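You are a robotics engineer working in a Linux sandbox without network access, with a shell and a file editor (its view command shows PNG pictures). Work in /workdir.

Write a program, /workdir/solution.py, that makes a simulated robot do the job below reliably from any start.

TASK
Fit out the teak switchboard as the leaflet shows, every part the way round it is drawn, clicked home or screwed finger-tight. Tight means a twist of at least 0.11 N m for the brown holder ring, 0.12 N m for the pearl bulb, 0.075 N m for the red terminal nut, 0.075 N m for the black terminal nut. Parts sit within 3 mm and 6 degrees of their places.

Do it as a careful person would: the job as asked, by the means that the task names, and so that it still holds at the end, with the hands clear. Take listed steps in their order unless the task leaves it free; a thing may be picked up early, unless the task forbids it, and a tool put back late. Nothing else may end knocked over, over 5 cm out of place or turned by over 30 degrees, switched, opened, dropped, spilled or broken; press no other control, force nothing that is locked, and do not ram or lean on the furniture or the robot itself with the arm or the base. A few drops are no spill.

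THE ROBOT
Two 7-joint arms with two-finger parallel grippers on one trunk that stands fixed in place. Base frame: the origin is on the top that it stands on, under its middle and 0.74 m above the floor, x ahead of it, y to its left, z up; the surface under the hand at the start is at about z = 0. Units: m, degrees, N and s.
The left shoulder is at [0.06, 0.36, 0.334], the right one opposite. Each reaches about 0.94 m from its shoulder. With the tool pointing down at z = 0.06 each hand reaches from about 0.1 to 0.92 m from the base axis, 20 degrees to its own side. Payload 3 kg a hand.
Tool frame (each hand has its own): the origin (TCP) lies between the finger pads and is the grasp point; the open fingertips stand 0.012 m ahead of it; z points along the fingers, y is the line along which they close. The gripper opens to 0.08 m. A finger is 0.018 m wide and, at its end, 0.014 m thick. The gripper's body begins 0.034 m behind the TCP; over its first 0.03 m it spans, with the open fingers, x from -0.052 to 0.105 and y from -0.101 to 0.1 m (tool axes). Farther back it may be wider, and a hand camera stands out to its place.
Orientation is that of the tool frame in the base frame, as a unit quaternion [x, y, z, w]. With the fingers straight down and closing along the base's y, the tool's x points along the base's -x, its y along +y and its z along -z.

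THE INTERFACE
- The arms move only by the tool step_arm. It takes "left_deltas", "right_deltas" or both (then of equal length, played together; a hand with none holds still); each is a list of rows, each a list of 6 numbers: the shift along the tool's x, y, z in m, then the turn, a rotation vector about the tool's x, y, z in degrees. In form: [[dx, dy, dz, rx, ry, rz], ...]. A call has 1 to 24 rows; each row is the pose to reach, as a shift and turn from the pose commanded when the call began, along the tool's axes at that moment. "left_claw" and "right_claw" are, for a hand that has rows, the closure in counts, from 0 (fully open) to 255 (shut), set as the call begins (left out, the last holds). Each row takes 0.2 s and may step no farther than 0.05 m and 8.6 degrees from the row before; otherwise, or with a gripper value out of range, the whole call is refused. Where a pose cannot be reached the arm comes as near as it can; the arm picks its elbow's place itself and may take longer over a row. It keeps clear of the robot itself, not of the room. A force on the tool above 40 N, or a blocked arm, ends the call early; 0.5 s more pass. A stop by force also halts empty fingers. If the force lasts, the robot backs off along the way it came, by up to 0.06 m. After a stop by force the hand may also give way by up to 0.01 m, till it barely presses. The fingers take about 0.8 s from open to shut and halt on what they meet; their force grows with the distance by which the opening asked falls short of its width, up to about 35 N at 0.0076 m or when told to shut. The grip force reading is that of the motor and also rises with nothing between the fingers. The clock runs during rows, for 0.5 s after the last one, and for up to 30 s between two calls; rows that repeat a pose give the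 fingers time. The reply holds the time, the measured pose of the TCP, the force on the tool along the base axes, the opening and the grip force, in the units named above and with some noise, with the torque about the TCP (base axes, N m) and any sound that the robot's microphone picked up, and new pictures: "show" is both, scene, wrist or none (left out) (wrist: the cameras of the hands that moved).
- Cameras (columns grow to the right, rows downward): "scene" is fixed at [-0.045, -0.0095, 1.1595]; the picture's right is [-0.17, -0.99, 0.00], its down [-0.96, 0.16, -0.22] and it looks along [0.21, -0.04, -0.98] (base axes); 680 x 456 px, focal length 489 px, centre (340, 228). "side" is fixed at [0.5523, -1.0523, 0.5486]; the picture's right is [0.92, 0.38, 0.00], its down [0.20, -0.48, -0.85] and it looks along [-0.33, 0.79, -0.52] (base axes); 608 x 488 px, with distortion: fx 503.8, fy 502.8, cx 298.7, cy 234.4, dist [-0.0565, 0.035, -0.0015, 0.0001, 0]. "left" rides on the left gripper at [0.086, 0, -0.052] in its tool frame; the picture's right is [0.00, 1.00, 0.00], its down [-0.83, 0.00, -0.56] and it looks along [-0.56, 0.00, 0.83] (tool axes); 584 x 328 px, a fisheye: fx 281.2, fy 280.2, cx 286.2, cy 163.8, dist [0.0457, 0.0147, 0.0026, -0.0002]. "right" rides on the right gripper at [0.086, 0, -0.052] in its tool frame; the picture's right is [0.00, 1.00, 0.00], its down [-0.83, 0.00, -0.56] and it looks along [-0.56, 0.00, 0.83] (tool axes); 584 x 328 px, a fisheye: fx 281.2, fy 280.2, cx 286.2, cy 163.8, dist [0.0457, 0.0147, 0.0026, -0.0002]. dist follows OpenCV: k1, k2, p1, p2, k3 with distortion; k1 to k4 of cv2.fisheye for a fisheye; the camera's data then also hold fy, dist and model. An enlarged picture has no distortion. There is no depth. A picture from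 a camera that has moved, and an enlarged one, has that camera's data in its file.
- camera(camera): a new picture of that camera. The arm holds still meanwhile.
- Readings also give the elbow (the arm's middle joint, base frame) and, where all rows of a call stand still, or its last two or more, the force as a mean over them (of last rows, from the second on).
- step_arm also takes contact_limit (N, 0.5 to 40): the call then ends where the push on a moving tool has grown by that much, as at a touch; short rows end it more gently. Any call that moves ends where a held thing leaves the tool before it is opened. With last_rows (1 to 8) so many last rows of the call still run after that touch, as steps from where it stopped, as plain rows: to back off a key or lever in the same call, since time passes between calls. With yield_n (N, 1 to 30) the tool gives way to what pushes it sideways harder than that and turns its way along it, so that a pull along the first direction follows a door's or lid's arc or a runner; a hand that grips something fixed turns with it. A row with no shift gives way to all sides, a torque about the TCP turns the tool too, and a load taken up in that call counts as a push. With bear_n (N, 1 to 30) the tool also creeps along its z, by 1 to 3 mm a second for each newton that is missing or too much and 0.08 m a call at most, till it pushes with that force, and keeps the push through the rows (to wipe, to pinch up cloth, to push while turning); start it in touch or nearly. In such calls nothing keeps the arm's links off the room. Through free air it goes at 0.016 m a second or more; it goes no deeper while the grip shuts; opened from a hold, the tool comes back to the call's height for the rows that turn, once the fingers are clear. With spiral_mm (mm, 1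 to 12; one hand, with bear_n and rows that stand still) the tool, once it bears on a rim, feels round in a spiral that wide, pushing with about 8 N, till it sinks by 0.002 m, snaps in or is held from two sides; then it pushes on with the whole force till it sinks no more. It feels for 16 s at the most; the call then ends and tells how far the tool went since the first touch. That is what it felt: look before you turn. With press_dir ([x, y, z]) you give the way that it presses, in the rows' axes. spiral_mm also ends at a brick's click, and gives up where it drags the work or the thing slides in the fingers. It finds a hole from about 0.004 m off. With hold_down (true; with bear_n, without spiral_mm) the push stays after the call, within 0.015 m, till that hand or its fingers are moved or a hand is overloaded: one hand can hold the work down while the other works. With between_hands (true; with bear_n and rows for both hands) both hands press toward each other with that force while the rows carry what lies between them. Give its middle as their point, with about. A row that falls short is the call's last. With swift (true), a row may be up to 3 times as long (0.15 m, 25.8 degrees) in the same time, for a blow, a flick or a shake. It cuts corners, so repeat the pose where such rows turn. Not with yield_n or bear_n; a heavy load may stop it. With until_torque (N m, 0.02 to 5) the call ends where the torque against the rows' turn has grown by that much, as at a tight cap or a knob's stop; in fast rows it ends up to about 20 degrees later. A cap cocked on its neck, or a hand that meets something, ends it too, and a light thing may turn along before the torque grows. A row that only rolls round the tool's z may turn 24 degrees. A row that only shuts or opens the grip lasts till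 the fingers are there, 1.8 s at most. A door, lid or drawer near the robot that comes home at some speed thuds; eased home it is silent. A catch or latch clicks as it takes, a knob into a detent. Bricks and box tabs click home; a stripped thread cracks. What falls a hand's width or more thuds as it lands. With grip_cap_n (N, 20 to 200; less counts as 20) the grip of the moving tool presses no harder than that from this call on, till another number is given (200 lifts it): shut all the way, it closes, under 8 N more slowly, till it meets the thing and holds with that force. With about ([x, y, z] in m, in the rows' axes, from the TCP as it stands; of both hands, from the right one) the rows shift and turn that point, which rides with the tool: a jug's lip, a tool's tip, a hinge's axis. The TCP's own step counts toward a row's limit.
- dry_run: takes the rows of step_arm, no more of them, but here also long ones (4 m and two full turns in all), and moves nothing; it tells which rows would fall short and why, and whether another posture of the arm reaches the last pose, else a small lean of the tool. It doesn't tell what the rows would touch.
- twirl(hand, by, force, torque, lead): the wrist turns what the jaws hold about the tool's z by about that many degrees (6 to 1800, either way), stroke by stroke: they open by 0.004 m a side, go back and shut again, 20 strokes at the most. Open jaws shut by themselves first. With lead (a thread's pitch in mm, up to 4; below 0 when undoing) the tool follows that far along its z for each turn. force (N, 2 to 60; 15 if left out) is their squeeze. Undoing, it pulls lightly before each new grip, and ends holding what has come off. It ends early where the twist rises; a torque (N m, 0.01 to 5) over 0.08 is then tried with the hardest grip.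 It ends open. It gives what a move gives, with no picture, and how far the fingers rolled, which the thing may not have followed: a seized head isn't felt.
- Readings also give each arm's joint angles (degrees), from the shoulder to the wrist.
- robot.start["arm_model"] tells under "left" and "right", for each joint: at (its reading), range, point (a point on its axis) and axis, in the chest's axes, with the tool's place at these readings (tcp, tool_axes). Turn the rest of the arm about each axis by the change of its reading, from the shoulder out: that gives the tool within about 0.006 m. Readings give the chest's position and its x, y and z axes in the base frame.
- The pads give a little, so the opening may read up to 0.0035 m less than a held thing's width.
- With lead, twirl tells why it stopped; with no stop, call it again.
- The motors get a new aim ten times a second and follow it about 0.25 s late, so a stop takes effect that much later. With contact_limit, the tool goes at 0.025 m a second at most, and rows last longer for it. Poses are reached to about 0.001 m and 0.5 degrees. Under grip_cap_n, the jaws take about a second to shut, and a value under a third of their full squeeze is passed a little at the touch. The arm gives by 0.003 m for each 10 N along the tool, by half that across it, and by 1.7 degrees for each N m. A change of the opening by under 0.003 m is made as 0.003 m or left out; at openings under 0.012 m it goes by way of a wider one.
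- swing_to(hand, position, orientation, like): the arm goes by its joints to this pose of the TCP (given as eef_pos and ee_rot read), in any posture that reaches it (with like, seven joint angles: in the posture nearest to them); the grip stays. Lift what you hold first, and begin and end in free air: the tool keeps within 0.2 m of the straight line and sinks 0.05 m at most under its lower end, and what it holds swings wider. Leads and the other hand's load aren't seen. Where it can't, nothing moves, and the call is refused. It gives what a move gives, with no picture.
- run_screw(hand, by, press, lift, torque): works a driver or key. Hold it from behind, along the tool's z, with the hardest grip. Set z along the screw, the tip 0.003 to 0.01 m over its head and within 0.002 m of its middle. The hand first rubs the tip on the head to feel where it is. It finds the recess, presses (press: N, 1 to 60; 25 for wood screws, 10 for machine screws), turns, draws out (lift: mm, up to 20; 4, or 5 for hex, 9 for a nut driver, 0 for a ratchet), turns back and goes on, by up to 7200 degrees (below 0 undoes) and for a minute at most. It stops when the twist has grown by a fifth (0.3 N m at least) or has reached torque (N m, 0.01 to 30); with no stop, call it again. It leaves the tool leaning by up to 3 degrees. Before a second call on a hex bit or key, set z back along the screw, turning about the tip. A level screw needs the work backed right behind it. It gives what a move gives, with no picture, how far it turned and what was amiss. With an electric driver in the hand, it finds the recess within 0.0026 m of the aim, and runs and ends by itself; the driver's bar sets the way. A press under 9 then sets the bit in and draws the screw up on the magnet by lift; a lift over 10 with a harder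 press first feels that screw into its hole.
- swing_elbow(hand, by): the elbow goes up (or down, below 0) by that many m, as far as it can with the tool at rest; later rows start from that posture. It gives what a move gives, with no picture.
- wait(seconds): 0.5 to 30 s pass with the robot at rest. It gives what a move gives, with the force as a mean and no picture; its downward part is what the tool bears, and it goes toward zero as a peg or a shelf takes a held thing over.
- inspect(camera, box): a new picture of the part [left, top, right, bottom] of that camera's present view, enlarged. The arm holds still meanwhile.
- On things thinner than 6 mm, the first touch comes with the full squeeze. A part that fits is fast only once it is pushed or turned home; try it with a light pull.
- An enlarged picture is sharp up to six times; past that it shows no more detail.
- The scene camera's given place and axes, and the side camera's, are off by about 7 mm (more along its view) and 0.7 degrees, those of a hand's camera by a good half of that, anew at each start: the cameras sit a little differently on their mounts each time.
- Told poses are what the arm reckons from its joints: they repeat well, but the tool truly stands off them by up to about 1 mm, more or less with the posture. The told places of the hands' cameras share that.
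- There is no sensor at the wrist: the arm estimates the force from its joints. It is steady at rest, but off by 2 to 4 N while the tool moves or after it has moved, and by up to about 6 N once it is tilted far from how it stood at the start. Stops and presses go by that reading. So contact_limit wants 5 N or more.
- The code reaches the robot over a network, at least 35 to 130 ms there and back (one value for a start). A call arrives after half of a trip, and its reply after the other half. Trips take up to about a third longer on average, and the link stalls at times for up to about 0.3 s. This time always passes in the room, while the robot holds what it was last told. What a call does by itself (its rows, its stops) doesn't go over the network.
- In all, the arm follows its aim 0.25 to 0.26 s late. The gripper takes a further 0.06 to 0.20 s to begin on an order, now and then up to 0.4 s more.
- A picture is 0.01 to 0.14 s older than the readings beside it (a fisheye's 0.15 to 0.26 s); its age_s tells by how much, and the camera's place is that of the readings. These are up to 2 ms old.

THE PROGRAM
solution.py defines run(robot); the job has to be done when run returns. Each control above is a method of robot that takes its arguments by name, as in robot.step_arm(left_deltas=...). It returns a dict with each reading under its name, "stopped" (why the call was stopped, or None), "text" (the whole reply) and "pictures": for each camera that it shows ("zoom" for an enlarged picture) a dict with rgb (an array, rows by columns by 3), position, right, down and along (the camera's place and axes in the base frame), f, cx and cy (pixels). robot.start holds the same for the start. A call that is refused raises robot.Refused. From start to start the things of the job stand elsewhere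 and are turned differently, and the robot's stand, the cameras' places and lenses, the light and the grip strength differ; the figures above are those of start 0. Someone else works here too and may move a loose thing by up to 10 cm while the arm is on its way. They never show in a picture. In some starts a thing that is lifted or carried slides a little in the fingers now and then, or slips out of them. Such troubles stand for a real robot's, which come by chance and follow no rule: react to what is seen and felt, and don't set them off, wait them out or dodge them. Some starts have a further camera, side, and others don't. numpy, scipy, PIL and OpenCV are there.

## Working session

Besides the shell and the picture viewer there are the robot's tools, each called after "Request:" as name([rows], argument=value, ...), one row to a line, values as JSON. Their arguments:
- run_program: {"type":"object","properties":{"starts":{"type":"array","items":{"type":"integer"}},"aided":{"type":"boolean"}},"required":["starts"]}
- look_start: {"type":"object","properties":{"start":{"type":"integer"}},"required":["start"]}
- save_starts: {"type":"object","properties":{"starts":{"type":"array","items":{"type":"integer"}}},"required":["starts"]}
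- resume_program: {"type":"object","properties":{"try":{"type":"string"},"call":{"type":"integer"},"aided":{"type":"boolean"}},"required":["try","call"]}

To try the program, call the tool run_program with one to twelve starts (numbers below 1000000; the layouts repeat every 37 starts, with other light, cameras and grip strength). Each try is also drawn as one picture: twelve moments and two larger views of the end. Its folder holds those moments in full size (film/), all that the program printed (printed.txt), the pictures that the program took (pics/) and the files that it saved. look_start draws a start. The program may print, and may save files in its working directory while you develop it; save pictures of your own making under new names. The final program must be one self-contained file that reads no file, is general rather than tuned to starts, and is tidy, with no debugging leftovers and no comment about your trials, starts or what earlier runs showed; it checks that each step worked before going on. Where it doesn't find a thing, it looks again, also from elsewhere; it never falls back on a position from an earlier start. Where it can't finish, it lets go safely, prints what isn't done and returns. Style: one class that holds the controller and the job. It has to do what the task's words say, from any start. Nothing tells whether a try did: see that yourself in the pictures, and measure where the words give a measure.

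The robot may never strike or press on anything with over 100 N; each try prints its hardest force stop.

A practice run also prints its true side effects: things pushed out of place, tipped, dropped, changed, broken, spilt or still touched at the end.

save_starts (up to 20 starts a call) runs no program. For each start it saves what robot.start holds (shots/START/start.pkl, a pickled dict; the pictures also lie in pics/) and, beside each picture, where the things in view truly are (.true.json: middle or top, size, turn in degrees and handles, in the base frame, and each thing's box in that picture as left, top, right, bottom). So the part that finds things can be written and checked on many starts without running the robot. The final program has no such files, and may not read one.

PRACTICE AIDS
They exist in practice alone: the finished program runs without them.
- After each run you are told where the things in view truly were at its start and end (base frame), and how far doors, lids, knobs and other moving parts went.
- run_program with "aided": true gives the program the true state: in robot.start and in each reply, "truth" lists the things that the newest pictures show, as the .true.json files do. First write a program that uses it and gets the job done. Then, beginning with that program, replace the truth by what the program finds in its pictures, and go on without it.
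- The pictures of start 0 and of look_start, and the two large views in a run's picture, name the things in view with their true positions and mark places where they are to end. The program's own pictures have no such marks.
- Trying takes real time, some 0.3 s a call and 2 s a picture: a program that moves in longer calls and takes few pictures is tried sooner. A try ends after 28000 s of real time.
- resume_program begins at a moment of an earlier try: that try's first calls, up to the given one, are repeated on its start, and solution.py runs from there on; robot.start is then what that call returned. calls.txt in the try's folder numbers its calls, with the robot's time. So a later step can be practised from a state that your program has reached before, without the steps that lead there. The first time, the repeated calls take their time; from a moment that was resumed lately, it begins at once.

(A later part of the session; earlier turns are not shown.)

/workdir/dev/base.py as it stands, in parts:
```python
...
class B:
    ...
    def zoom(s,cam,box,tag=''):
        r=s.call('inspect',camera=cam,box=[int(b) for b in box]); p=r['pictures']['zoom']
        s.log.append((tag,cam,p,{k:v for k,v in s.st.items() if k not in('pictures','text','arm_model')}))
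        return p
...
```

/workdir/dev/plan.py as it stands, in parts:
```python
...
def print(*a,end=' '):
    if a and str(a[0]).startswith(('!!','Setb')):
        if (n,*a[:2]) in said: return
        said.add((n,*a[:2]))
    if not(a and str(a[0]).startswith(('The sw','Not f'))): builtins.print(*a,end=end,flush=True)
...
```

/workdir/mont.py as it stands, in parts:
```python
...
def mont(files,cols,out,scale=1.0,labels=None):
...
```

Request:
run_program(starts=[370,371,372,373,374,375,376,377,378,379,382,385])

```text
start 370: the program ran to its end; ended at 1963 s after 913 calls; force stops 1, the hardest at 40 N; side effects: none; picture: runs/023_start370/film.png
truly, at the start (base frame, m): red switch module middle [0.484, 0.311, 0.018], turned 61.0 degrees; white switch module middle [0.49, 0.035, 0.018], turned 162.0 degrees; green switch module middle [0.28, 0.043, 0.018], turned 74.0 degrees; speed regulator middle [0.269, -0.565, 0.022], turned -166.0 degrees; black regulator knob middle [0.484, -0.259, 0.008], turned 27.0 degrees; three-pin outlet module middle [0.473, -0.608, 0.017], turned 19.0 degrees; yellow plug-in tester middle [0.407, -0.383, 0.02], turned -43.0 degrees; orange pilot light middle [0.247, -0.167, 0.019], turned -25.0 degrees; blue pilot light middle [0.372, 0.1, 0.019], turned -165.0 degrees; porcelain fuse carrier middle [0.122, 0.16, 0.018], turned 139.0 degrees; porcelain fuse carrier middle [0.183, 0.086, 0.018], turned -136.0 degrees; brown holder ring middle [0.582, 0.221, 0.008], turned -48.0 degrees; pearl bulb middle [0.301, 0.168, 0.037], turned -102.0 degrees; red terminal nut middle [0.551, -0.345, 0.008], turned 100.0 degrees; black terminal nut middle [0.509, -0.312, 0.008], turned 112.0 degrees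; grey test capacitor middle [0.181, -0.226, 0.025], turned -116.0 degrees
truly, at the end (base frame, m): red switch module middle [0.34, -0.055, 0.036], turned 90.0 degrees; white switch module middle [0.34, -0.093, 0.036], turned 90.0 degrees; green switch module middle [0.34, -0.131, 0.036], turned -90.0 degrees; speed regulator middle [0.34, -0.182, 0.04], turned -90.0 degrees; black regulator knob middle [0.34, -0.182, 0.06], turned -90.0 degrees; three-pin outlet module middle [0.34, -0.248, 0.035], turned -90.0 degrees; yellow plug-in tester middle [0.34, -0.248, 0.053], turned -90.0 degrees; orange pilot light middle [0.34, 0.011, 0.037], turned 20.0 degrees; blue pilot light middle [0.34, -0.022, 0.037], turned -167.0 degrees; porcelain fuse carrier middle [0.416, -0.046, 0.06], turned 90.0 degrees; porcelain fuse carrier middle [0.416, -0.002, 0.06], turned -90.0 degrees; brown holder ring middle [0.416, -0.118, 0.059], turned -16.0 degrees; pearl bulb middle [0.416, -0.118, 0.088], turned 144.0 degrees; red terminal nut middle [0.436, -0.182, 0.056], turned -145.0 degrees; black terminal nut middle [0.398, -0.182, 0.056], turned 69.0 degrees; grey test capacitor middle [0.416, -0.227, 0.067], turned -90.0 degrees
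left []

start 371: the program ran to its end; ended at 1376 s after 599 calls; force stops 0; side effects: none; picture: runs/023_start371/film.png
truly, at the start (base frame, m): red switch module middle [0.41, 0.273, 0.018], turned 151.0 degrees; white switch module middle [0.222, 0.174, 0.018], turned -152.0 degrees; green switch module middle [0.267, 0.267, 0.018], turned 13.0 degrees; speed regulator middle [0.378, -0.462, 0.022], turned 11.0 degrees; black regulator knob middle [0.473, -0.252, 0.008], turned 135.0 degrees; three-pin outlet module middle [0.188, -0.264, 0.017], turned 17.0 degrees; yellow plug-in tester middle [0.44, -0.195, 0.02], turned 11.0 degrees; orange pilot light middle [0.249, 0.439, 0.019], turned -76.0 degrees; blue pilot light middle [0.191, 0.313, 0.019], turned 24.0 degrees; porcelain fuse carrier middle [0.486, -0.073, 0.018], turned 35.0 degrees; porcelain fuse carrier middle [0.269, 0.029, 0.018], turned 136.0 degrees; brown holder ring middle [0.55, 0.422, 0.008], turned 170.0 degrees; pearl bulb middle [0.586, 0.307, 0.037], turned -59.0 degrees; red terminal nut middle [0.414, -0.392, 0.008], turned 149.0 degrees; black terminal nut middle [0.604, -0.236, 0.008], turned -55.0 degrees; grey test capacitor middle [0.515, 0.151, 0.025], turned -94.0 degrees
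truly, at the end (base frame, m): red switch module middle [0.34, 0.095, 0.036], turned 90.0 degrees; white switch module middle [0.34, 0.057, 0.036], turned -90.0 degrees; green switch module middle [0.34, 0.019, 0.036], turned -90.0 degrees; speed regulator middle [0.34, -0.032, 0.04], turned -91.0 degrees; black regulator knob middle [0.34, -0.032, 0.06], turned -90.0 degrees; three-pin outlet module middle [0.34, -0.098, 0.035], turned -90.0 degrees; yellow plug-in tester middle [0.34, -0.098, 0.053], turned -90.0 degrees; orange pilot light middle [0.34, 0.161, 0.037], turned -77.0 degrees; blue pilot light middle [0.34, 0.128, 0.037], turned -20.0 degrees; porcelain fuse carrier middle [0.416, 0.148, 0.06], turned 90.0 degrees; porcelain fuse carrier middle [0.416, 0.104, 0.06], turned 90.0 degrees; brown holder ring middle [0.416, 0.032, 0.059], turned -159.0 degrees; pearl bulb middle [0.416, 0.032, 0.088], turned -174.0 degrees; red terminal nut middle [0.436, -0.032, 0.056], turned -104.0 degrees; black terminal nut middle [0.398, -0.032, 0.056], turned 85.0 degrees; grey test capacitor middle [0.416, -0.077, 0.067], turned -90.0 degrees
left []

start 372: the program ran to its end; ended at 1890 s after 878 calls; force stops 1, the hardest at 40 N; side effects: none; picture: runs/023_start372/film.png
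truly, at the start (base frame, m): red switch module middle [0.192, 0.099, 0.018], turned -106.0 degrees; white switch module middle [0.653, 0.151, 0.018], turned -118.0 degrees; green switch module middle [0.261, -0.041, 0.018], turned -76.0 degrees; speed regulator middle [0.5, -0.275, 0.022], turned 113.0 degrees; black regulator knob middle [0.205, -0.021, 0.008], turned -107.0 degrees; three-pin outlet module middle [0.154, -0.129, 0.017], turned 8.0 degrees; yellow plug-in tester middle [0.526, -0.437, 0.02], turned 157.0 degrees; orange pilot light middle [0.435, 0.352, 0.019], turned 65.0 degrees; blue pilot light middle [0.202, 0.192, 0.019], turned -25.0 degrees; porcelain fuse carrier middle [0.481, 0.075, 0.018], turned 142.0 degrees; porcelain fuse carrier middle [0.5, 0.271, 0.018], turned -26.0 degrees; brown holder ring middle [0.303, 0.095, 0.008], turned 1.0 degrees; pearl bulb middle [0.492, -0.029, 0.037], turned 122.0 degrees; red terminal nut middle [0.243, -0.259, 0.008], turned -80.0 degrees; black terminal nut middle [0.506, -0.169, 0.008], turned -109.0 degrees; grey test capacitor middle [0.206, -0.489, 0.025], turned 137.0 degrees
truly, at the end (base frame, m): red switch module middle [0.34, -0.055, 0.036], turned -90.0 degrees; white switch module middle [0.34, -0.093, 0.036], turned -90.0 degrees; green switch module middle [0.34, -0.131, 0.036], turned -90.0 degrees; speed regulator middle [0.34, -0.182, 0.04], turned -90.0 degrees; black regulator knob middle [0.34, -0.182, 0.06], turned -87.0 degrees; three-pin outlet module middle [0.34, -0.248, 0.035], turned -90.0 degrees; yellow plug-in tester middle [0.34, -0.248, 0.053], turned -90.0 degrees; orange pilot light middle [0.34, 0.011, 0.037], turned 125.0 degrees; blue pilot light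 middle [0.34, -0.022, 0.037], turned -56.0 degrees; porcelain fuse carrier middle [0.416, -0.002, 0.06], turned 90.0 degrees; porcelain fuse carrier middle [0.416, -0.046, 0.06], turned -90.0 degrees; brown holder ring middle [0.416, -0.118, 0.059], turned 77.0 degrees; pearl bulb middle [0.416, -0.118, 0.088], turned 112.0 degrees; red terminal nut middle [0.436, -0.182, 0.056], turned 43.0 degrees; black terminal nut middle [0.398, -0.182, 0.056], turned 15.0 degrees; grey test capacitor middle [0.416, -0.227, 0.067], turned -91.0 degrees
left []

start 373: the program ran to its end; ended at 2285 s after 1180 calls; force stops 0; side effects: none; picture: runs/023_start373/film.png
truly, at the start (base frame, m): red switch module middle [0.632, 0.512, 0.018], turned -119.0 degrees; white switch module middle [0.28, 0.193, 0.018], turned -158.0 degrees; green switch module middle [0.223, 0.04, 0.018], turned 179.0 degrees; speed regulator middle [0.17, -0.221, 0.022], turned 85.0 degrees; black regulator knob middle [0.452, -0.142, 0.008], turned 72.0 degrees; three-pin outlet module middle [0.284, -0.046, 0.017], turned 161.0 degrees; yellow plug-in tester middle [0.313, -0.161, 0.022], turned 55.0 degrees; orange pilot light middle [0.533, 0.557, 0.019], turned 7.0 degrees; blue pilot light middle [0.255, 0.35, 0.019], turned 160.0 degrees; porcelain fuse carrier middle [0.573, 0.45, 0.018], turned 174.0 degrees; porcelain fuse carrier middle [0.158, 0.15, 0.018], turned 67.0 degrees; brown holder ring middle [0.168, 0.565, 0.008], turned -68.0 degrees; pearl bulb middle [0.282, 0.486, 0.037], turned 168.0 degrees; red terminal nut middle [0.229, 0.129, 0.008], turned -65.0 degrees; black terminal nut middle [0.394, -0.056, 0.008], turned 90.0 degrees; grey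 test capacitor middle [0.27, 0.035, 0.025], turned -59.0 degrees
truly, at the end (base frame, m): red switch module middle [0.34, 0.245, 0.036], turned -90.0 degrees; white switch module middle [0.34, 0.207, 0.036], turned -90.0 degrees; green switch module middle [0.34, 0.169, 0.036], turned 90.0 degrees; speed regulator middle [0.34, 0.118, 0.04], turned -90.0 degrees; black regulator knob middle [0.34, 0.118, 0.06], turned -89.0 degrees; three-pin outlet module middle [0.34, 0.052, 0.035], turned -90.0 degrees; yellow plug-in tester middle [0.34, 0.052, 0.053], turned -90.0 degrees; orange pilot light middle [0.34, 0.311, 0.037], turned -113.0 degrees; blue pilot light middle [0.34, 0.278, 0.037], turned 169.0 degrees; porcelain fuse carrier middle [0.416, 0.298, 0.06], turned -90.0 degrees; porcelain fuse carrier middle [0.416, 0.254, 0.06], turned 91.0 degrees; brown holder ring middle [0.416, 0.182, 0.059], turned -67.0 degrees; pearl bulb middle [0.416, 0.182, 0.088], turned -82.0 degrees; red terminal nut middle [0.436, 0.118, 0.056], turned -31.0 degrees; black terminal nut middle [0.398, 0.118, 0.056], turned 165.0 degrees; grey test capacitor middle [0.416, 0.073, 0.067], turned 90.0 degrees
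left []

start 374: the program ran to its end; ended at 1397 s after 591 calls; force stops 0; side effects: none; picture: runs/023_start374/film.png
truly, at the start (base frame, m): red switch module middle [0.283, 0.315, 0.018], turned -79.0 degrees; white switch module middle [0.425, 0.09, 0.018], turned 140.0 degrees; green switch module middle [0.296, 0.053, 0.018], turned 0.0 degrees; speed regulator middle [0.164, -0.555, 0.022], turned 40.0 degrees; black regulator knob middle [0.268, -0.182, 0.008], turned -29.0 degrees; three-pin outlet module middle [0.25, -0.276, 0.017], turned 80.0 degrees; yellow plug-in tester middle [0.47, -0.377, 0.02], turned -76.0 degrees; orange pilot light middle [0.509, 0.313, 0.019], turned -159.0 degrees; blue pilot light middle [0.284, 0.121, 0.019], turned 50.0 degrees; porcelain fuse carrier middle [0.097, 0.094, 0.018], turned 54.0 degrees; porcelain fuse carrier middle [0.183, -0.052, 0.018], turned 53.0 degrees; brown holder ring middle [0.544, 0.153, 0.008], turned 8.0 degrees; pearl bulb middle [0.373, 0.243, 0.037], turned 20.0 degrees; red terminal nut middle [0.535, -0.118, 0.008], turned -90.0 degrees; black terminal nut middle [0.423, -0.533, 0.008], turned 172.0 degrees; grey test capacitor middle [0.486, -0.135, 0.025], turned 25.0 degrees
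truly, at the end (base frame, m): red switch module middle [0.34, -0.055, 0.036], turned -90.0 degrees; white switch module middle [0.34, -0.093, 0.036], turned 90.0 degrees; green switch module middle [0.34, -0.131, 0.036], turned -90.0 degrees; speed regulator middle [0.34, -0.182, 0.04], turned -90.0 degrees; black regulator knob middle [0.34, -0.182, 0.06], turned -90.0 degrees; three-pin outlet module middle [0.34, -0.248, 0.035], turned -90.0 degrees; yellow plug-in tester middle [0.34, -0.248, 0.053], turned -90.0 degrees; orange pilot light middle [0.34, 0.011, 0.037], turned 156.0 degrees; blue pilot light middle [0.34, -0.022, 0.037], turned 35.0 degrees; porcelain fuse carrier middle [0.416, -0.046, 0.06], turned -90.0 degrees; porcelain fuse carrier middle [0.416, -0.002, 0.06], turned 90.0 degrees; brown holder ring middle [0.416, -0.118, 0.059], turned 69.0 degrees; pearl bulb middle [0.416, -0.118, 0.088], turned -93.0 degrees; red terminal nut middle [0.436, -0.182, 0.056], turned 22.0 degrees; black terminal nut middle [0.398, -0.182, 0.056], turned -67.0 degrees; grey test capacitor middle [0.416, -0.227, 0.067], turned 91.0 degrees
left []

start 375: the program ran to its end; ended at 1304 s after 551 calls; force stops 0; side effects: none; picture: runs/023_start375/film.png
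truly, at the start (base frame, m): red switch module middle [0.36, 0.169, 0.018], turned -76.0 degrees; white switch module middle [0.364, 0.257, 0.018], turned 149.0 degrees; green switch module middle [0.473, 0.325, 0.018], turned 108.0 degrees; speed regulator middle [0.473, -0.398, 0.022], turned 170.0 degrees; black regulator knob middle [0.521, -0.096, 0.008], turned -42.0 degrees; three-pin outlet module middle [0.275, -0.355, 0.017], turned -30.0 degrees; yellow plug-in tester middle [0.541, -0.221, 0.02], turned 110.0 degrees; orange pilot light middle [0.193, -0.047, 0.019], turned -158.0 degrees; blue pilot light middle [0.434, 0.136, 0.019], turned -103.0 degrees; porcelain fuse carrier middle [0.479, 0.158, 0.018], turned -7.0 degrees; porcelain fuse carrier middle [0.261, 0.029, 0.018], turned 106.0 degrees; brown holder ring middle [0.524, -0.014, 0.008], turned -2.0 degrees; pearl bulb middle [0.084, 0.054, 0.037], turned 91.0 degrees; red terminal nut middle [0.198, -0.12, 0.008], turned 18.0 degrees; black terminal nut middle [0.153, -0.433, 0.008], turned -111.0 degrees; grey test capacitor middle [0.4, -0.5, 0.025], turned 4.0 degrees
truly, at the end (base frame, m): red switch module middle [0.34, -0.005, 0.036], turned -90.0 degrees; white switch module middle [0.34, -0.043, 0.036], turned 90.0 degrees; green switch module middle [0.34, -0.081, 0.036], turned 90.0 degrees; speed regulator middle [0.34, -0.132, 0.04], turned -90.0 degrees; black regulator knob middle [0.34, -0.132, 0.06], turned -89.0 degrees; three-pin outlet module middle [0.34, -0.198, 0.035], turned -90.0 degrees; yellow plug-in tester middle [0.34, -0.198, 0.054], turned -90.0 degrees; orange pilot light middle [0.34, 0.061, 0.037], turned -127.0 degrees; blue pilot light middle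 [0.34, 0.028, 0.037], turned -103.0 degrees; porcelain fuse carrier middle [0.416, 0.048, 0.06], turned -90.0 degrees; porcelain fuse carrier middle [0.416, 0.004, 0.06], turned 90.0 degrees; brown holder ring middle [0.416, -0.068, 0.059], turned 155.0 degrees; pearl bulb middle [0.416, -0.068, 0.088], turned -144.0 degrees; red terminal nut middle [0.436, -0.132, 0.056], turned 152.0 degrees; black terminal nut middle [0.398, -0.132, 0.056], turned 113.0 degrees; grey test capacitor middle [0.416, -0.177, 0.067], turned 90.0 degrees
left []

start 376: the program ran to its end; ended at 1531 s after 655 calls; force stops 0; side effects: none; picture: runs/023_start376/film.png
truly, at the start (base frame, m): red switch module middle [0.541, 0.315, 0.018], turned 61.0 degrees; white switch module middle [0.506, 0.498, 0.018], turned 86.0 degrees; green switch module middle [0.269, 0.106, 0.018], turned 53.0 degrees; speed regulator middle [0.236, -0.349, 0.022], turned -56.0 degrees; black regulator knob middle [0.172, 0.0, 0.008], turned -99.0 degrees; three-pin outlet module middle [0.413, -0.329, 0.017], turned 17.0 degrees; yellow plug-in tester middle [0.384, -0.397, 0.02], turned 86.0 degrees; orange pilot light middle [0.223, 0.227, 0.019], turned -15.0 degrees; blue pilot light middle [0.393, 0.488, 0.019], turned 26.0 degrees; porcelain fuse carrier middle [0.51, 0.239, 0.018], turned 120.0 degrees; porcelain fuse carrier middle [0.206, 0.29, 0.018], turned -5.0 degrees; brown holder ring middle [0.284, 0.49, 0.008], turned 175.0 degrees; pearl bulb middle [0.298, 0.248, 0.037], turned 150.0 degrees; red terminal nut middle [0.522, -0.275, 0.008], turned -60.0 degrees; black terminal nut middle [0.328, -0.328, 0.008], turned 152.0 degrees; grey test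 capacitor middle [0.229, -0.203, 0.025], turned -49.0 degrees
truly, at the end (base frame, m): red switch module middle [0.34, 0.145, 0.036], turned 91.0 degrees; white switch module middle [0.34, 0.107, 0.036], turned 90.0 degrees; green switch module middle [0.34, 0.069, 0.036], turned 90.0 degrees; speed regulator middle [0.34, 0.018, 0.04], turned -90.0 degrees; black regulator knob middle [0.34, 0.018, 0.06], turned -90.0 degrees; three-pin outlet module middle [0.34, -0.048, 0.035], turned -90.0 degrees; yellow plug-in tester middle [0.34, -0.048, 0.053], turned -90.0 degrees; orange pilot light middle [0.34, 0.211, 0.037], turned -45.0 degrees; blue pilot light middle [0.34, 0.178, 0.037], turned -34.0 degrees; porcelain fuse carrier middle [0.416, 0.154, 0.06], turned -90.0 degrees; porcelain fuse carrier middle [0.416, 0.198, 0.06], turned -91.0 degrees; brown holder ring middle [0.416, 0.082, 0.059], turned 115.0 degrees; pearl bulb middle [0.416, 0.082, 0.088], turned 35.0 degrees; red terminal nut middle [0.436, 0.018, 0.056], turned 10.0 degrees; black terminal nut middle [0.398, 0.018, 0.056], turned -104.0 degrees; grey test capacitor middle [0.416, -0.027, 0.067], turned 91.0 degrees
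left []

start 377: the program ran to its end; ended at 1666 s after 727 calls; force stops 0; side effects: none; picture: runs/023_start377/film.png
truly, at the start (base frame, m): red switch module middle [0.377, 0.238, 0.018], turned 7.0 degrees; white switch module middle [0.274, 0.07, 0.018], turned -52.0 degrees; green switch module middle [0.239, 0.199, 0.018], turned 47.0 degrees; speed regulator middle [0.2, 0.022, 0.022], turned -26.0 degrees; black regulator knob middle [0.268, -0.356, 0.008], turned -157.0 degrees; three-pin outlet module middle [0.213, -0.217, 0.017], turned 59.0 degrees; yellow plug-in tester middle [0.3, -0.232, 0.02], turned -167.0 degrees; orange pilot light middle [0.519, -0.047, 0.019], turned 38.0 degrees; blue pilot light middle [0.373, 0.414, 0.019], turned 91.0 degrees; porcelain fuse carrier middle [0.07, 0.222, 0.018], turned 105.0 degrees; porcelain fuse carrier middle [0.319, 0.187, 0.018], turned 140.0 degrees; brown holder ring middle [0.478, 0.158, 0.008], turned 138.0 degrees; pearl bulb middle [0.294, 0.412, 0.037], turned 29.0 degrees; red terminal nut middle [0.451, -0.295, 0.008], turned -34.0 degrees; black terminal nut middle [0.492, -0.186, 0.008], turned 138.0 degrees; grey test capacitor middle [0.427, -0.363, 0.025], turned 102.0 degrees
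truly, at the end (base frame, m): red switch module middle [0.34, 0.045, 0.036], turned -90.0 degrees; white switch module middle [0.34, 0.007, 0.036], turned -90.0 degrees; green switch module middle [0.34, -0.031, 0.036], turned 90.0 degrees; speed regulator middle [0.34, -0.082, 0.04], turned -90.0 degrees; black regulator knob middle [0.34, -0.082, 0.06], turned -90.0 degrees; three-pin outlet module middle [0.34, -0.148, 0.035], turned -90.0 degrees; yellow plug-in tester middle [0.34, -0.148, 0.054], turned -90.0 degrees; orange pilot light middle [0.34, 0.111, 0.037], turned 158.0 degrees; blue pilot light middle [0.34, 0.078, 0.037], turned 31.0 degrees; porcelain fuse carrier middle [0.416, 0.098, 0.06], turned -90.0 degrees; porcelain fuse carrier middle [0.416, 0.054, 0.06], turned 90.0 degrees; brown holder ring middle [0.416, -0.018, 0.059], turned -71.0 degrees; pearl bulb middle [0.416, -0.018, 0.088], turned -114.0 degrees; red terminal nut middle [0.436, -0.082, 0.056], turned 70.0 degrees; black terminal nut middle [0.398, -0.082, 0.056], turned -54.0 degrees; grey test capacitor middle [0.416, -0.127, 0.067], turned 91.0 degrees
left []

start 378: the program ran to its end; ended at 1505 s after 601 calls; force stops 0; side effects: none; picture: runs/023_start378/film.png
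truly, at the start (base frame, m): red switch module middle [0.362, 0.22, 0.018], turned -2.0 degrees; white switch module middle [0.276, -0.091, 0.018], turned 26.0 degrees; green switch module middle [0.496, 0.016, 0.018], turned 132.0 degrees; speed regulator middle [0.169, -0.132, 0.022], turned 149.0 degrees; black regulator knob middle [0.456, -0.313, 0.008], turned -4.0 degrees; three-pin outlet module middle [0.482, -0.204, 0.017], turned 70.0 degrees; yellow plug-in tester middle [0.345, -0.262, 0.02], turned -108.0 degrees; orange pilot light middle [0.454, 0.399, 0.019], turned 106.0 degrees; blue pilot light middle [0.256, 0.086, 0.019], turned -110.0 degrees; porcelain fuse carrier middle [0.229, 0.394, 0.018], turned 120.0 degrees; porcelain fuse carrier middle [0.484, 0.14, 0.018], turned -122.0 degrees; brown holder ring middle [0.485, -0.094, 0.008], turned 143.0 degrees; pearl bulb middle [0.209, 0.218, 0.037], turned 123.0 degrees; red terminal nut middle [0.433, -0.258, 0.008], turned 22.0 degrees; black terminal nut middle [0.273, -0.286, 0.008], turned 169.0 degrees; grey test capacitor middle [0.315, -0.406, 0.025], turned -30.0 degrees
truly, at the end (base frame, m): red switch module middle [0.34, 0.045, 0.036], turned -91.0 degrees; white switch module middle [0.34, 0.007, 0.036], turned 90.0 degrees; green switch module middle [0.34, -0.031, 0.036], turned -90.0 degrees; speed regulator middle [0.34, -0.082, 0.04], turned -90.0 degrees; black regulator knob middle [0.34, -0.082, 0.06], turned -90.0 degrees; three-pin outlet module middle [0.34, -0.148, 0.035], turned -90.0 degrees; yellow plug-in tester middle [0.34, -0.148, 0.054], turned -90.0 degrees; orange pilot light middle [0.34, 0.111, 0.037], turned 105.0 degrees; blue pilot light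 middle [0.34, 0.078, 0.037], turned 175.0 degrees; porcelain fuse carrier middle [0.416, 0.098, 0.06], turned -90.0 degrees; porcelain fuse carrier middle [0.416, 0.054, 0.06], turned -91.0 degrees; brown holder ring middle [0.416, -0.018, 0.059], turned 9.0 degrees; pearl bulb middle [0.416, -0.018, 0.088], turned -7.0 degrees; red terminal nut middle [0.436, -0.082, 0.056], turned 112.0 degrees; black terminal nut middle [0.398, -0.082, 0.056], turned -73.0 degrees; grey test capacitor middle [0.416, -0.127, 0.067], turned -90.0 degrees
left []

start 379: the program ran to its end; ended at 1457 s after 610 calls; force stops 0; side effects: none; picture: runs/023_start379/film.png
truly, at the start (base frame, m): red switch module middle [0.276, 0.394, 0.018], turned -51.0 degrees; white switch module middle [0.269, 0.128, 0.018], turned 79.0 degrees; green switch module middle [0.368, 0.34, 0.018], turned -106.0 degrees; speed regulator middle [0.188, 0.137, 0.022], turned -151.0 degrees; black regulator knob middle [0.374, -0.37, 0.008], turned -27.0 degrees; three-pin outlet module middle [0.082, -0.141, 0.017], turned -133.0 degrees; yellow plug-in tester middle [0.455, -0.376, 0.02], turned -77.0 degrees; orange pilot light middle [0.515, 0.22, 0.019], turned 0.0 degrees; blue pilot light middle [0.542, 0.378, 0.019], turned 52.0 degrees; porcelain fuse carrier middle [0.471, 0.48, 0.018], turned -155.0 degrees; porcelain fuse carrier middle [0.344, 0.541, 0.018], turned -173.0 degrees; brown holder ring middle [0.07, 0.219, 0.008], turned 6.0 degrees; pearl bulb middle [0.457, 0.3, 0.037], turned 78.0 degrees; red terminal nut middle [0.248, -0.059, 0.008], turned 115.0 degrees; black terminal nut middle [0.277, 0.061, 0.008], turned 29.0 degrees; grey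 test capacitor middle [0.323, -0.144, 0.025], turned -29.0 degrees
truly, at the end (base frame, m): red switch module middle [0.34, 0.145, 0.036], turned -90.0 degrees; white switch module middle [0.34, 0.107, 0.036], turned 90.0 degrees; green switch module middle [0.34, 0.069, 0.036], turned -90.0 degrees; speed regulator middle [0.34, 0.018, 0.04], turned -90.0 degrees; black regulator knob middle [0.34, 0.018, 0.06], turned -88.0 degrees; three-pin outlet module middle [0.34, -0.048, 0.035], turned -90.0 degrees; yellow plug-in tester middle [0.34, -0.048, 0.053], turned -90.0 degrees; orange pilot light middle [0.34, 0.211, 0.037], turned 150.0 degrees; blue pilot light middle [0.34, 0.178, 0.037], turned -23.0 degrees; porcelain fuse carrier middle [0.416, 0.198, 0.06], turned -90.0 degrees; porcelain fuse carrier middle [0.416, 0.154, 0.06], turned 90.0 degrees; brown holder ring middle [0.416, 0.082, 0.059], turned 66.0 degrees; pearl bulb middle [0.416, 0.082, 0.088], turned -37.0 degrees; red terminal nut middle [0.436, 0.018, 0.056], turned -95.0 degrees; black terminal nut middle [0.398, 0.018, 0.056], turned -165.0 degrees; grey test capacitor middle [0.416, -0.027, 0.067], turned 90.0 degrees
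left []

start 382: the program ran to its end; ended at 1515 s after 642 calls; force stops 0; side effects: none; picture: runs/023_start382/film.png
truly, at the start (base frame, m): red switch module middle [0.361, 0.286, 0.018], turned 17.0 degrees; white switch module middle [0.203, 0.208, 0.018], turned -159.0 degrees; green switch module middle [0.492, 0.109, 0.018], turned -167.0 degrees; speed regulator middle [0.173, -0.11, 0.022], turned -79.0 degrees; black regulator knob middle [0.505, -0.152, 0.008], turned -36.0 degrees; three-pin outlet module middle [0.364, -0.425, 0.017], turned 167.0 degrees; yellow plug-in tester middle [0.265, -0.254, 0.02], turned -166.0 degrees; orange pilot light middle [0.17, 0.043, 0.019], turned 132.0 degrees; blue pilot light middle [0.361, 0.226, 0.019], turned -66.0 degrees; porcelain fuse carrier middle [0.489, -0.007, 0.018], turned -30.0 degrees; porcelain fuse carrier middle [0.196, -0.02, 0.018], turned -15.0 degrees; brown holder ring middle [0.223, 0.296, 0.008], turned 168.0 degrees; pearl bulb middle [0.638, 0.225, 0.037], turned 121.0 degrees; red terminal nut middle [0.505, -0.351, 0.008], turned 65.0 degrees; black terminal nut middle [0.473, -0.231, 0.008], turned 127.0 degrees; grey test capacitor middle [0.275, -0.123, 0.025], turned 6.0 degrees
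truly, at the end (base frame, m): red switch module middle [0.34, 0.045, 0.036], turned -90.0 degrees; white switch module middle [0.34, 0.007, 0.036], turned -90.0 degrees; green switch module middle [0.34, -0.031, 0.036], turned -90.0 degrees; speed regulator middle [0.34, -0.082, 0.04], turned -91.0 degrees; black regulator knob middle [0.34, -0.082, 0.06], turned -91.0 degrees; three-pin outlet module middle [0.34, -0.148, 0.035], turned -90.0 degrees; yellow plug-in tester middle [0.34, -0.148, 0.053], turned -90.0 degrees; orange pilot light middle [0.34, 0.111, 0.037], turned 147.0 degrees; blue pilot light middle [0.34, 0.078, 0.037], turned -96.0 degrees; porcelain fuse carrier middle [0.416, 0.098, 0.06], turned 90.0 degrees; porcelain fuse carrier middle [0.416, 0.054, 0.06], turned 90.0 degrees; brown holder ring middle [0.416, -0.018, 0.059], turned -148.0 degrees; pearl bulb middle [0.416, -0.018, 0.088], turned -23.0 degrees; red terminal nut middle [0.436, -0.082, 0.056], turned 172.0 degrees; black terminal nut middle [0.398, -0.082, 0.056], turned 155.0 degrees; grey test capacitor middle [0.416, -0.127, 0.067], turned 91.0 degrees
left []

start 385: the program ran to its end; ended at 1640 s after 721 calls; force stops 0; side effects: none; picture: runs/023_start385/film.png
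truly, at the start (base frame, m): red switch module middle [0.52, 0.086, 0.018], turned -13.0 degrees; white switch module middle [0.174, 0.022, 0.018], turned 133.0 degrees; green switch module middle [0.243, 0.171, 0.018], turned -131.0 degrees; speed regulator middle [0.299, -0.266, 0.022], turned 68.0 degrees; black regulator knob middle [0.5, -0.12, 0.008], turned 102.0 degrees; three-pin outlet module middle [0.268, -0.496, 0.017], turned -72.0 degrees; yellow plug-in tester middle [0.403, -0.284, 0.02], turned -137.0 degrees; orange pilot light middle [0.263, 0.012, 0.019], turned 56.0 degrees; blue pilot light middle [0.46, 0.193, 0.019], turned 109.0 degrees; porcelain fuse carrier middle [0.398, 0.151, 0.018], turned -68.0 degrees; porcelain fuse carrier middle [0.494, -0.002, 0.018], turned 134.0 degrees; brown holder ring middle [0.564, 0.179, 0.008], turned 159.0 degrees; pearl bulb middle [0.369, 0.251, 0.037], turned -45.0 degrees; red terminal nut middle [0.469, -0.226, 0.008], turned -178.0 degrees; black terminal nut middle [0.471, -0.521, 0.008], turned -141.0 degrees; grey test capacitor middle [0.491, -0.374, 0.025], turned 82.0 degrees
truly, at the end (base frame, m): red switch module middle [0.34, -0.005, 0.036], turned -90.0 degrees; white switch module middle [0.34, -0.043, 0.036], turned 90.0 degrees; green switch module middle [0.34, -0.081, 0.036], turned -90.0 degrees; speed regulator middle [0.34, -0.132, 0.04], turned -90.0 degrees; black regulator knob middle [0.34, -0.132, 0.06], turned -88.0 degrees; three-pin outlet module middle [0.34, -0.198, 0.035], turned -90.0 degrees; yellow plug-in tester middle [0.34, -0.198, 0.053], turned -90.0 degrees; orange pilot light middle [0.34, 0.061, 0.037], turned 117.0 degrees; blue pilot light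 middle [0.34, 0.028, 0.037], turned 94.0 degrees; porcelain fuse carrier middle [0.416, 0.004, 0.06], turned -90.0 degrees; porcelain fuse carrier middle [0.416, 0.048, 0.06], turned -90.0 degrees; brown holder ring middle [0.416, -0.068, 0.059], turned -141.0 degrees; pearl bulb middle [0.416, -0.068, 0.088], turned -160.0 degrees; red terminal nut middle [0.436, -0.132, 0.056], turned 135.0 degrees; black terminal nut middle [0.398, -0.132, 0.056], turned -31.0 degrees; grey test capacitor middle [0.416, -0.177, 0.067], turned 89.0 degrees
left []
```

```bash
cd /workdir; cp solution.py dev/sol_023.py; cp -r src dev/src_023; cat dev/sum.py; python dev/sum.py 023 | cut -c1-260
```

```text
"""sum.py RUN: what stands out in the logs of a batch"""
import sys,glob,re,numpy as np
def vec(l,k=0): return np.array([float(x) for x in re.findall(r'\[([-\d. e]+)\]',l)[k].split()])
for f in sorted(glob.glob(f'/workdir/runs/{sys.argv[1]}_start*/log.txt'),key=lambda s:int(re.findall(r'start(\d+)',s)[0])):
    print('==',f.split('/')[-2]); kind='';at='';last=None
    for l in open(f):
        l=l.rstrip(); m=re.match(r'\[(\d+) p(\d+) ',l)
        if m: at=f'{m[1]}/p{m[2]}'
        if 'PICK' in l: kind=re.search(r'PICK (.*) (left|right)',l)[1]; hand=l.split(kind)[1].split()[:2]
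        out=None
        if l.startswith('   held') and (np.abs(vec(l)).max()>2.5 or abs(float(l.split()[-2]))>3 or float(l.split()[-1])<.6): out=l.strip()
        elif ' err [' in l and np.abs(vec(l)).max()>2.5: out=l.split('s]')[1].strip()
        elif l.startswith('   board') and (np.abs(vec(l)).max()>1.5): out=l.strip()
        elif 'let go' in l and np.abs(vec(l,1)).max()>2.5: out='let go off '+str(vec(l,1))
        elif 'passed its limit' in l: out='FORCE'+('' if 'bear' in l else ' (plain)')
        elif 'heard' in l and ("['heard: snap']" not in l or 'bear' not in l): out=re.search(r"heard.*'",l)[0]
        elif 'bear' in l and 'heard' not in l and kind not in('holder ring','bulb'): out='no click'
        elif l.startswith(('Setback','Stopped','Traceback','Not fitted','real')) or 'Error' in l: out=l[:130]
        elif 'hunt' in l and 'NONE' in l: out='NONE '+','.join(re.findall(r'([a-z]+ ?[a-z]*):NONE',l))
        if out and out!=last: print(f'  {at} {kind}: {out}')
        if out: last=out
== 023_start370
  273/p53 outlet: Setback: the outlet is not where it seemed to be.
  356/p73 outlet: held [ 0.2 -0.   4.2] -0.2 0.95
  448/p90 blue pilot light: no click
  448/p90 blue pilot light: held [-1.7 -0.5 -3. ] 6.9 0.87
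  454/p91 blue pilot light: FORCE
  455/p91 blue pilot light: no click
  456/p91 blue pilot light: let go off [ 0.3 -0.7  3.3]
  462/p91 blue pilot light: no click
  553/p106 blue capacitor: Setback: the blue capacitor slipped out of the fingers.
  733/p144 tester: Setback: the tester slipped out of the fingers.
  820/p164 tester: no click
  906/p181 bulb: real 2977 cpu 76 MB 240
== 023_start371
  523/p116 tester: no click
  591/p128 bulb: real 2204 cpu 74 MB 251
== 023_start372
  191/p41 green switch: Setback: the green switch slipped out of the fingers.
  263/p60 green switch: Setback: the right hand did not get through: stopped in row 5 (right hand): the held thing left the tool; the commanded pose is no
  378/p88 green switch: Setback: the green switch is not where it seemed to be.
  542/p125 fuse carrier: held [-0.2  0.2  4.3] 0.7 0.82
  615/p138 blue pilot light: FORCE
  871/p185 bulb: real 2910 cpu 84 MB 236
== 023_start373
  384/p71 orange pilot light: heard: thud'
  384/p71 orange pilot light: Setback: the orange pilot light slipped out of the fingers.
  444/p87 orange pilot light: Setback: neither hand can get at the orange pilot light.
  514/p105 orange pilot light: Setback: the orange pilot light is hemmed in.
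  514/p105 orange pilot light: Setback: neither hand can get at the orange pilot light.
  578/p123 orange pilot light: Setback: the orange pilot light is not where it seemed to be.
  669/p142 orange pilot light: Setback: the orange pilot light is hemmed in.
  669/p142 orange pilot light: Setback: neither hand can get at the orange pilot light.
  734/p160 orange pilot light: Setback: the orange pilot light is not where it seemed to be.
  831/p180 orange pilot light: held [-2.8 -0.5  1.4] -4.2 0.82
  843/p183 orange pilot light: Setback: the orange pilot light has moved.
  858/p188 orange pilot light: let go off [ 0.5 -0.5  3.2]
  882/p194 blue pilot light: Setback: the blue pilot light is not where it seemed to be.
  1061/p235 tester: no click
  1172/p258 bulb: real 3457 cpu 128 MB 293
== 023_start374
  107/p23 red switch: held [-1.3  0.3  3.4] 1.4 0.86
  518/p111 tester: no click
  584/p123 bulb: real 2177 cpu 56 MB 251
== 023_start375
  544/p119 bulb: real 2091 cpu 57 MB 246
== 023_start376
  108/p22 red switch: Setback: the red switch is not where it seemed to be.
  207/p46 white switch: held [-0.5 -0.2  4.1] -0.5 0.86
  300/p64 regulator: held [-0.4 -0.2  5.9] 0.6 0.94
  552/p110 tester: no click
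  648/p127 bulb: real 2337 cpu 54 MB 234
== 023_start377
  125/p25 white switch: NONE s outlet
  417/p81 blue capacitor: heard: thud'
  417/p81 blue capacitor: Setback: the blue capacitor slipped out of the fingers.
  589/p119 tester: held [-1.   0.3 -0.1] -0.1 0.23
  595/p121 tester: let go off [1.1 0.2 7.7]
  600/p122 tester: Setback: the tester has moved.
  719/p149 bulb: real 2597 cpu 70 MB 235
== 023_start378
  594/p123 bulb: real 2305 cpu 58 MB 235
== 023_start379
  222/p51 regulator: no click
  602/p123 bulb: real 2283 cpu 59 MB 236
== 023_start382
  346/p71 black nut: NONE round rest
  534/p106 tester: no click
  634/p123 bulb: real 2489 cpu 81 MB 259
== 023_start385
  157/p30 green switch: Setback: the green switch is not where it seemed to be.
  313/p65 regulator: no click
  457/p93 red nut: Setback: the red nut is hemmed in.
  525/p111 black nut: no click
  714/p150 bulb: real 2675 cpu 77 MB 245
```

```bash
cd /workdir; for r in 370 372; do grep -n -B9 -A4 "did not get through\|above 40\|exceed" runs/023_start$r/log.txt | cut -c1-230; echo ======; done; ls runs/023_start370 runs/023_start370/film
```

```text
======
56-[250 p57 399s] PICK green switch right move 7.0 cpu 41
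57-   rest [-0.5  0.5] 85 0.84
58-   rest [ 4.  -3.4] 85 0.1
59-   rest [-2.1  6. ] 85 0.36
60-   rest [2.  0.4] 85 0.5
61-[257 p59 418s]   measured 
62-   rest [ 0.4 -0.3] 85 0.79
63-[260 p60 420s]   measured 
64-[263 p60 427s]    step_arm  the held thing left the tool []  [268.5  28.2  50.5] 13.8
65:Setback: the right hand did not get through: stopped in row 5 (right hand): the held thing left the tool; the commanded pose is now the measured one.
66-[324 p76 501s] hunt 3s green switch:0.75@[275  24  11]/85
67-[324 p76 501s] PICK green switch left move 7.8 cpu 48
68-   rest [-0.5  0.3] 85 0.87
69-   rest [-0.4 -1.6] 85 0.36
======
runs/023_start370:
calls.txt
film
film.png
log.txt
looks.pkl
pics
printed.txt
solution.py
states.pkl

runs/023_start370/film:
00_0s.png
01_47s.png
02_97s.png
03_177s.png
04_278s.png
05_430s.png
06_601s.png
07_779s.png
08_1088s.png
09_1348s.png
10_1659s.png
11_1963s.png
```

```bash
cd /workdir; for d in runs/023_*; do echo $d snaps $(grep -o "heard:[^']*" $d/log.txt | grep -o "snap\|click" | wc -l) pops $(grep -o "heard:[^']*" $d/log.txt | grep -c pop) other $(grep -o "heard:[^']*" $d/log.txt | grep -v "snap\|click" | tr '\n' ' ') tight $(grep -c "torque asked" $d/log.txt); done; sed -n '/PICK blue pilot/,/PICK red nut/p' runs/023_start370/log.txt | cut -c1-220; echo; sed -n '/PICK blue pilot/,/PICK red nut/p' runs/023_start372/log.txt | cut -c1-220
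```

```text
runs/023_start370 snaps 13 pops 0 other tight 4
runs/023_start371 snaps 13 pops 0 other tight 4
runs/023_start372 snaps 13 pops 0 other tight 4
runs/023_start373 snaps 13 pops 0 other heard: thud tight 4
runs/023_start374 snaps 13 pops 0 other tight 4
runs/023_start375 snaps 13 pops 0 other tight 4
runs/023_start376 snaps 13 pops 0 other tight 4
runs/023_start377 snaps 13 pops 0 other heard: thud tight 4
runs/023_start378 snaps 13 pops 0 other tight 4
runs/023_start379 snaps 13 pops 0 other tight 4
runs/023_start382 snaps 13 pops 0 other tight 4
runs/023_start385 snaps 13 pops 0 other tight 4
[434 p86 748s] PICK blue pilot light left fit 0.2 cpu 47
   rest [0.  0.9] 0 0.95
[438 p88 750s]   measured 
   rest [ 0.2 -0.3] 0 0.98
[440 p89 752s]   measured 
[443 p89 758s]   took left 19.4 lean 0 [ 39  10   0 154   0  14 -49]
   held [-0.8 -0.4 -0.5] -0.4 0.86
[446 p90 760s]   load 
   board [0. 0.] 0.93
[448 p90 780s]    step_arm bear  []  [339.2 -19.8  75.6] 19.4
   held [-1.7 -0.5 -3. ] 6.9 0.87
[452 p91 783s]   load 
   board [0.1 0.1] 0.93
[454 p91 789s]    step_arm bear the force on the tool passed its limit at 40 N (the readings are from after the stop) []  [340.5 -21.2  55.4] 19.4
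[455 p91 792s]    step_arm bear  []  [340.5 -21.2  55.3] 19.4
[456 p91 795s]    step_arm bear  []  [340.5 -21.2  55.3] 19.4
[456 p91 795s]   let go [339.8 -22.   18.8] off [ 0.3 -0.7  3.3] [ 41  20  11 144   3   9 -41]
[460 p91 800s]    step_arm  the force on the tool changed by as much as was asked []  [340.2 -22.   71.2] 0.0
[461 p91 804s]    step_arm bear  ['heard: snap']  [340.2 -21.9  68.2] 0.0
[462 p91 806s]    step_arm bear  []  [339.9 -21.7  68.5] 0.0
[463 p91 808s] PICK red nut right fit 1.3 cpu 49

[589 p134 951s] PICK blue pilot light right fit 0.8 cpu 71
   rest [-1.   0.2] 0 0.88
[604 p136 980s]   measured 
   rest [0.  0.3] 0 0.94
[607 p137 983s]   measured 
[610 p137 988s]   took right 19.3 lean 0 [ 61  29  13 122 -12  30 -35]
   held [-0.4 -0.1 -0.4] -0.2 0.87
[613 p138 992s]   load 
   board [-0.2  0.7] 0.91
[615 p138 998s]    step_arm bear the force on the tool passed its limit at 40 N (the readings are from after the stop) ['heard: snap']  [339.9 -21.2  54.5] 19.3
[615 p138 998s]   let go [340.1 -21.7  18.8] off [-0.2  1.  -0.4] [ 43  17   5 147  -6  15 -35]
[617 p138 1001s] PICK red nut left fit 2.1 cpu 72
```

View /workdir/runs/023_start370/film.png

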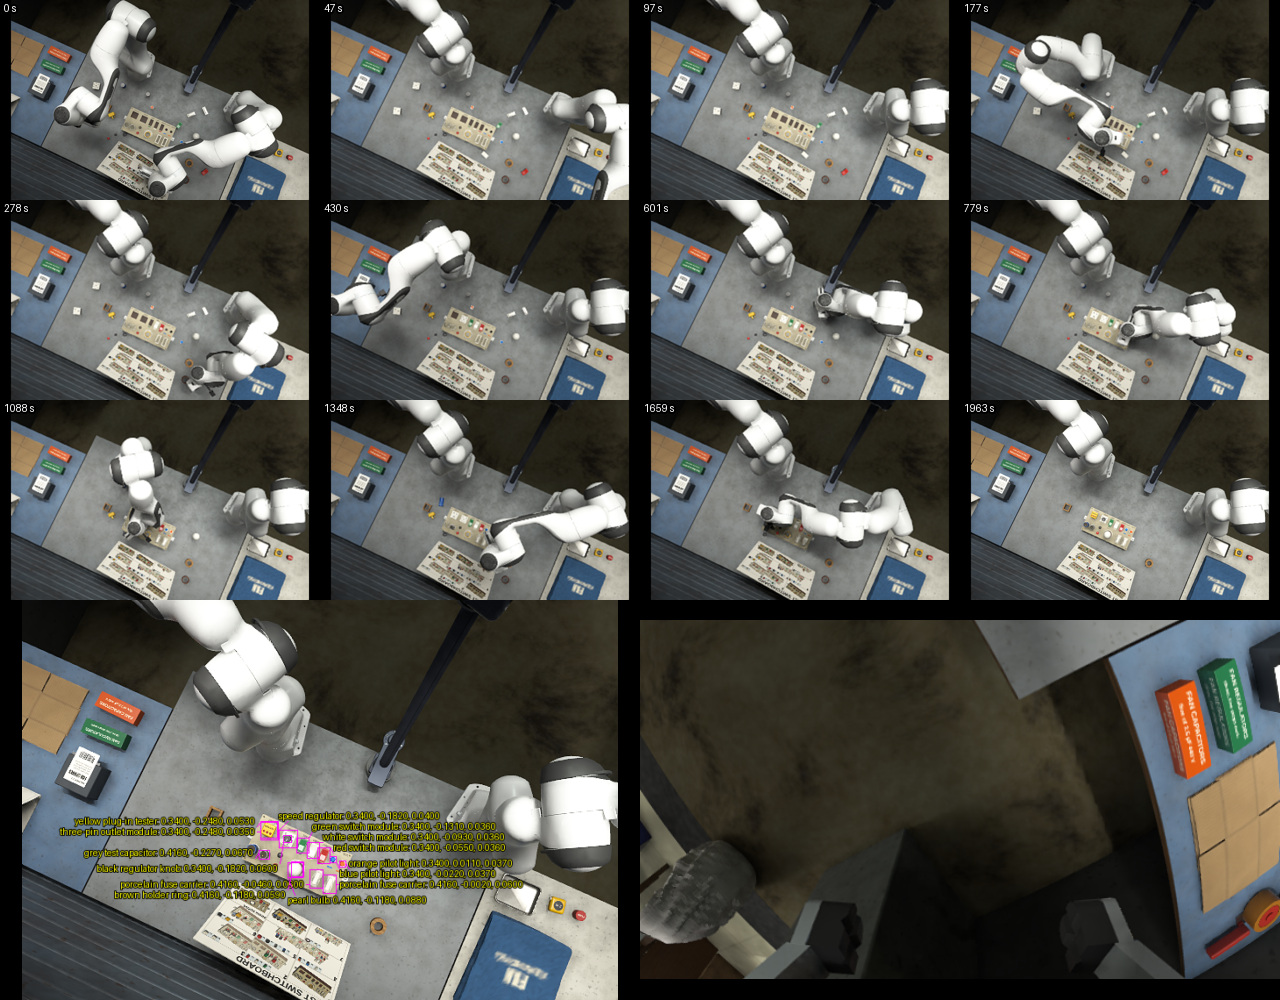

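```bash
cd /workdir; ls v | grep -i "leaf\|lf" ; ls runs | head -12; cat dev/z.py; cat mont.py
```

```text
003_start6
004_start0
005_start6
006_start1
006_start2
006_start3
006_start6
007_start0
007_start6
008_start0
008_start6
009_start117
"""z.py OUT COLS SCALE RUN_start:p,p,... : montage of the p-th enlarged pictures"""
import sys,glob; sys.path.insert(0,'/workdir')
from mont import mont
import cv2
def zooms(run): return sorted(glob.glob(f'/workdir/runs/{run}/pics/*zoom.png'),key=lambda f:int(f.split('/')[-1].split('_')[0]))
if __name__=='__main__':
    fs=[];ls=[]
    for a in sys.argv[4:]:
        r,ps=a.split(':'); r=r.replace('_','_start'); Z=zooms(r)
        for p in ps.split(','):
            im=cv2.imread(Z[int(p)-1]); s=float(sys.argv[3])/max(im.shape); fs.append(cv2.resize(im,None,fx=s,fy=s,interpolation=cv2.INTER_AREA)); ls.append(f'{r} p{p}')
    mont(fs,int(sys.argv[2]),'/workdir/v/'+sys.argv[1]+'.png',1.0,ls)
import sys, cv2, numpy as np
def mont(files,cols,out,scale=1.0,labels=None):
    ims=[cv2.imread(f) if isinstance(f,str) else f for f in files]
    ims=[cv2.resize(i,None,fx=scale,fy=scale,interpolation=cv2.INTER_AREA if scale<1 else cv2.INTER_CUBIC) for i in ims]
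    h=max(i.shape[0] for i in ims); w=max(i.shape[1] for i in ims)
    rows=(len(ims)+cols-1)//cols
    M=np.zeros((rows*h,cols*w,3),np.uint8)
    for k,i in enumerate(ims):
        M[k//cols*h:k//cols*h+i.shape[0],k%cols*w:k%cols*w+i.shape[1]]=i
        if labels: cv2.putText(M,str(labels[k]),(k%cols*w+3,k//cols*h+14),0,0.5,(0,255,255),1)
    cv2.imwrite(out,M)
if __name__=='__main__':
    mont(sys.argv[4:],int(sys.argv[2]),sys.argv[1],float(sys.argv[3]),[f.split('/')[-1][:-4] for f in sys.argv[4:]])
```

```bash
cd /workdir; ls -tr v | head -30 | tr '\n' ' '; echo; ls runs/004_start0 runs/005_start6; ls runs/004_start0/pics | grep png | tr '\n' ' '; python - <<'EOF'
import glob,sys,cv2
sys.path.insert(0,'/workdir')
from mont import mont
fs=sorted(glob.glob('runs/004_start0/pics/*zoom.png'))+sorted(glob.glob('runs/005_start6/pics/*zoom.png'))
ims=[cv2.imread(f) for f in fs]; ims=[cv2.resize(i,None,fx=150/max(i.shape),fy=150/max(i.shape),interpolation=cv2.INTER_AREA) for i in ims]
mont(ims,10,'v/idx.png',1.0,[f[7]+':'+f.split('/')[-1][:3] for f in fs]); print(len(fs))
EOF
```

```text
m1.png r13a.png fu.png r13b.png fz.png scenes.png sides.png g19.png o24.png a.png n57.png 
runs/004_start0:
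calls.txt
film
film.png
parts_scene.png
parts_side.png
pics
printed.txt
solution.py

runs/005_start6:
calls.txt
film
film.png
pics
printed.txt
solution.py
000_left.png 000_right.png 000_scene.png 000_side.png 001_zoom.png 002_zoom.png 003_zoom.png 004_zoom.png 005_zoom.png 006_zoom.png 007_zoom.png 008_zoom.png 009_zoom.png 010_zoom.png 011_zoom.png 012_zoom.png 013_zoom.png 014_zoom.png 015_zoom.png 016_zoom.png 017_zoom.png 018_zoom.png 019_zoom.png 020_zoom.png 021_zoom.png 022_zoom.png 023_zoom.png 024_zoom.png 025_zoom.png 026_zoom.png 027_zoom.png 028_zoom.png 029_zoom.png 030_zoom.png 031_zoom.png 032_zoom.png 51
```

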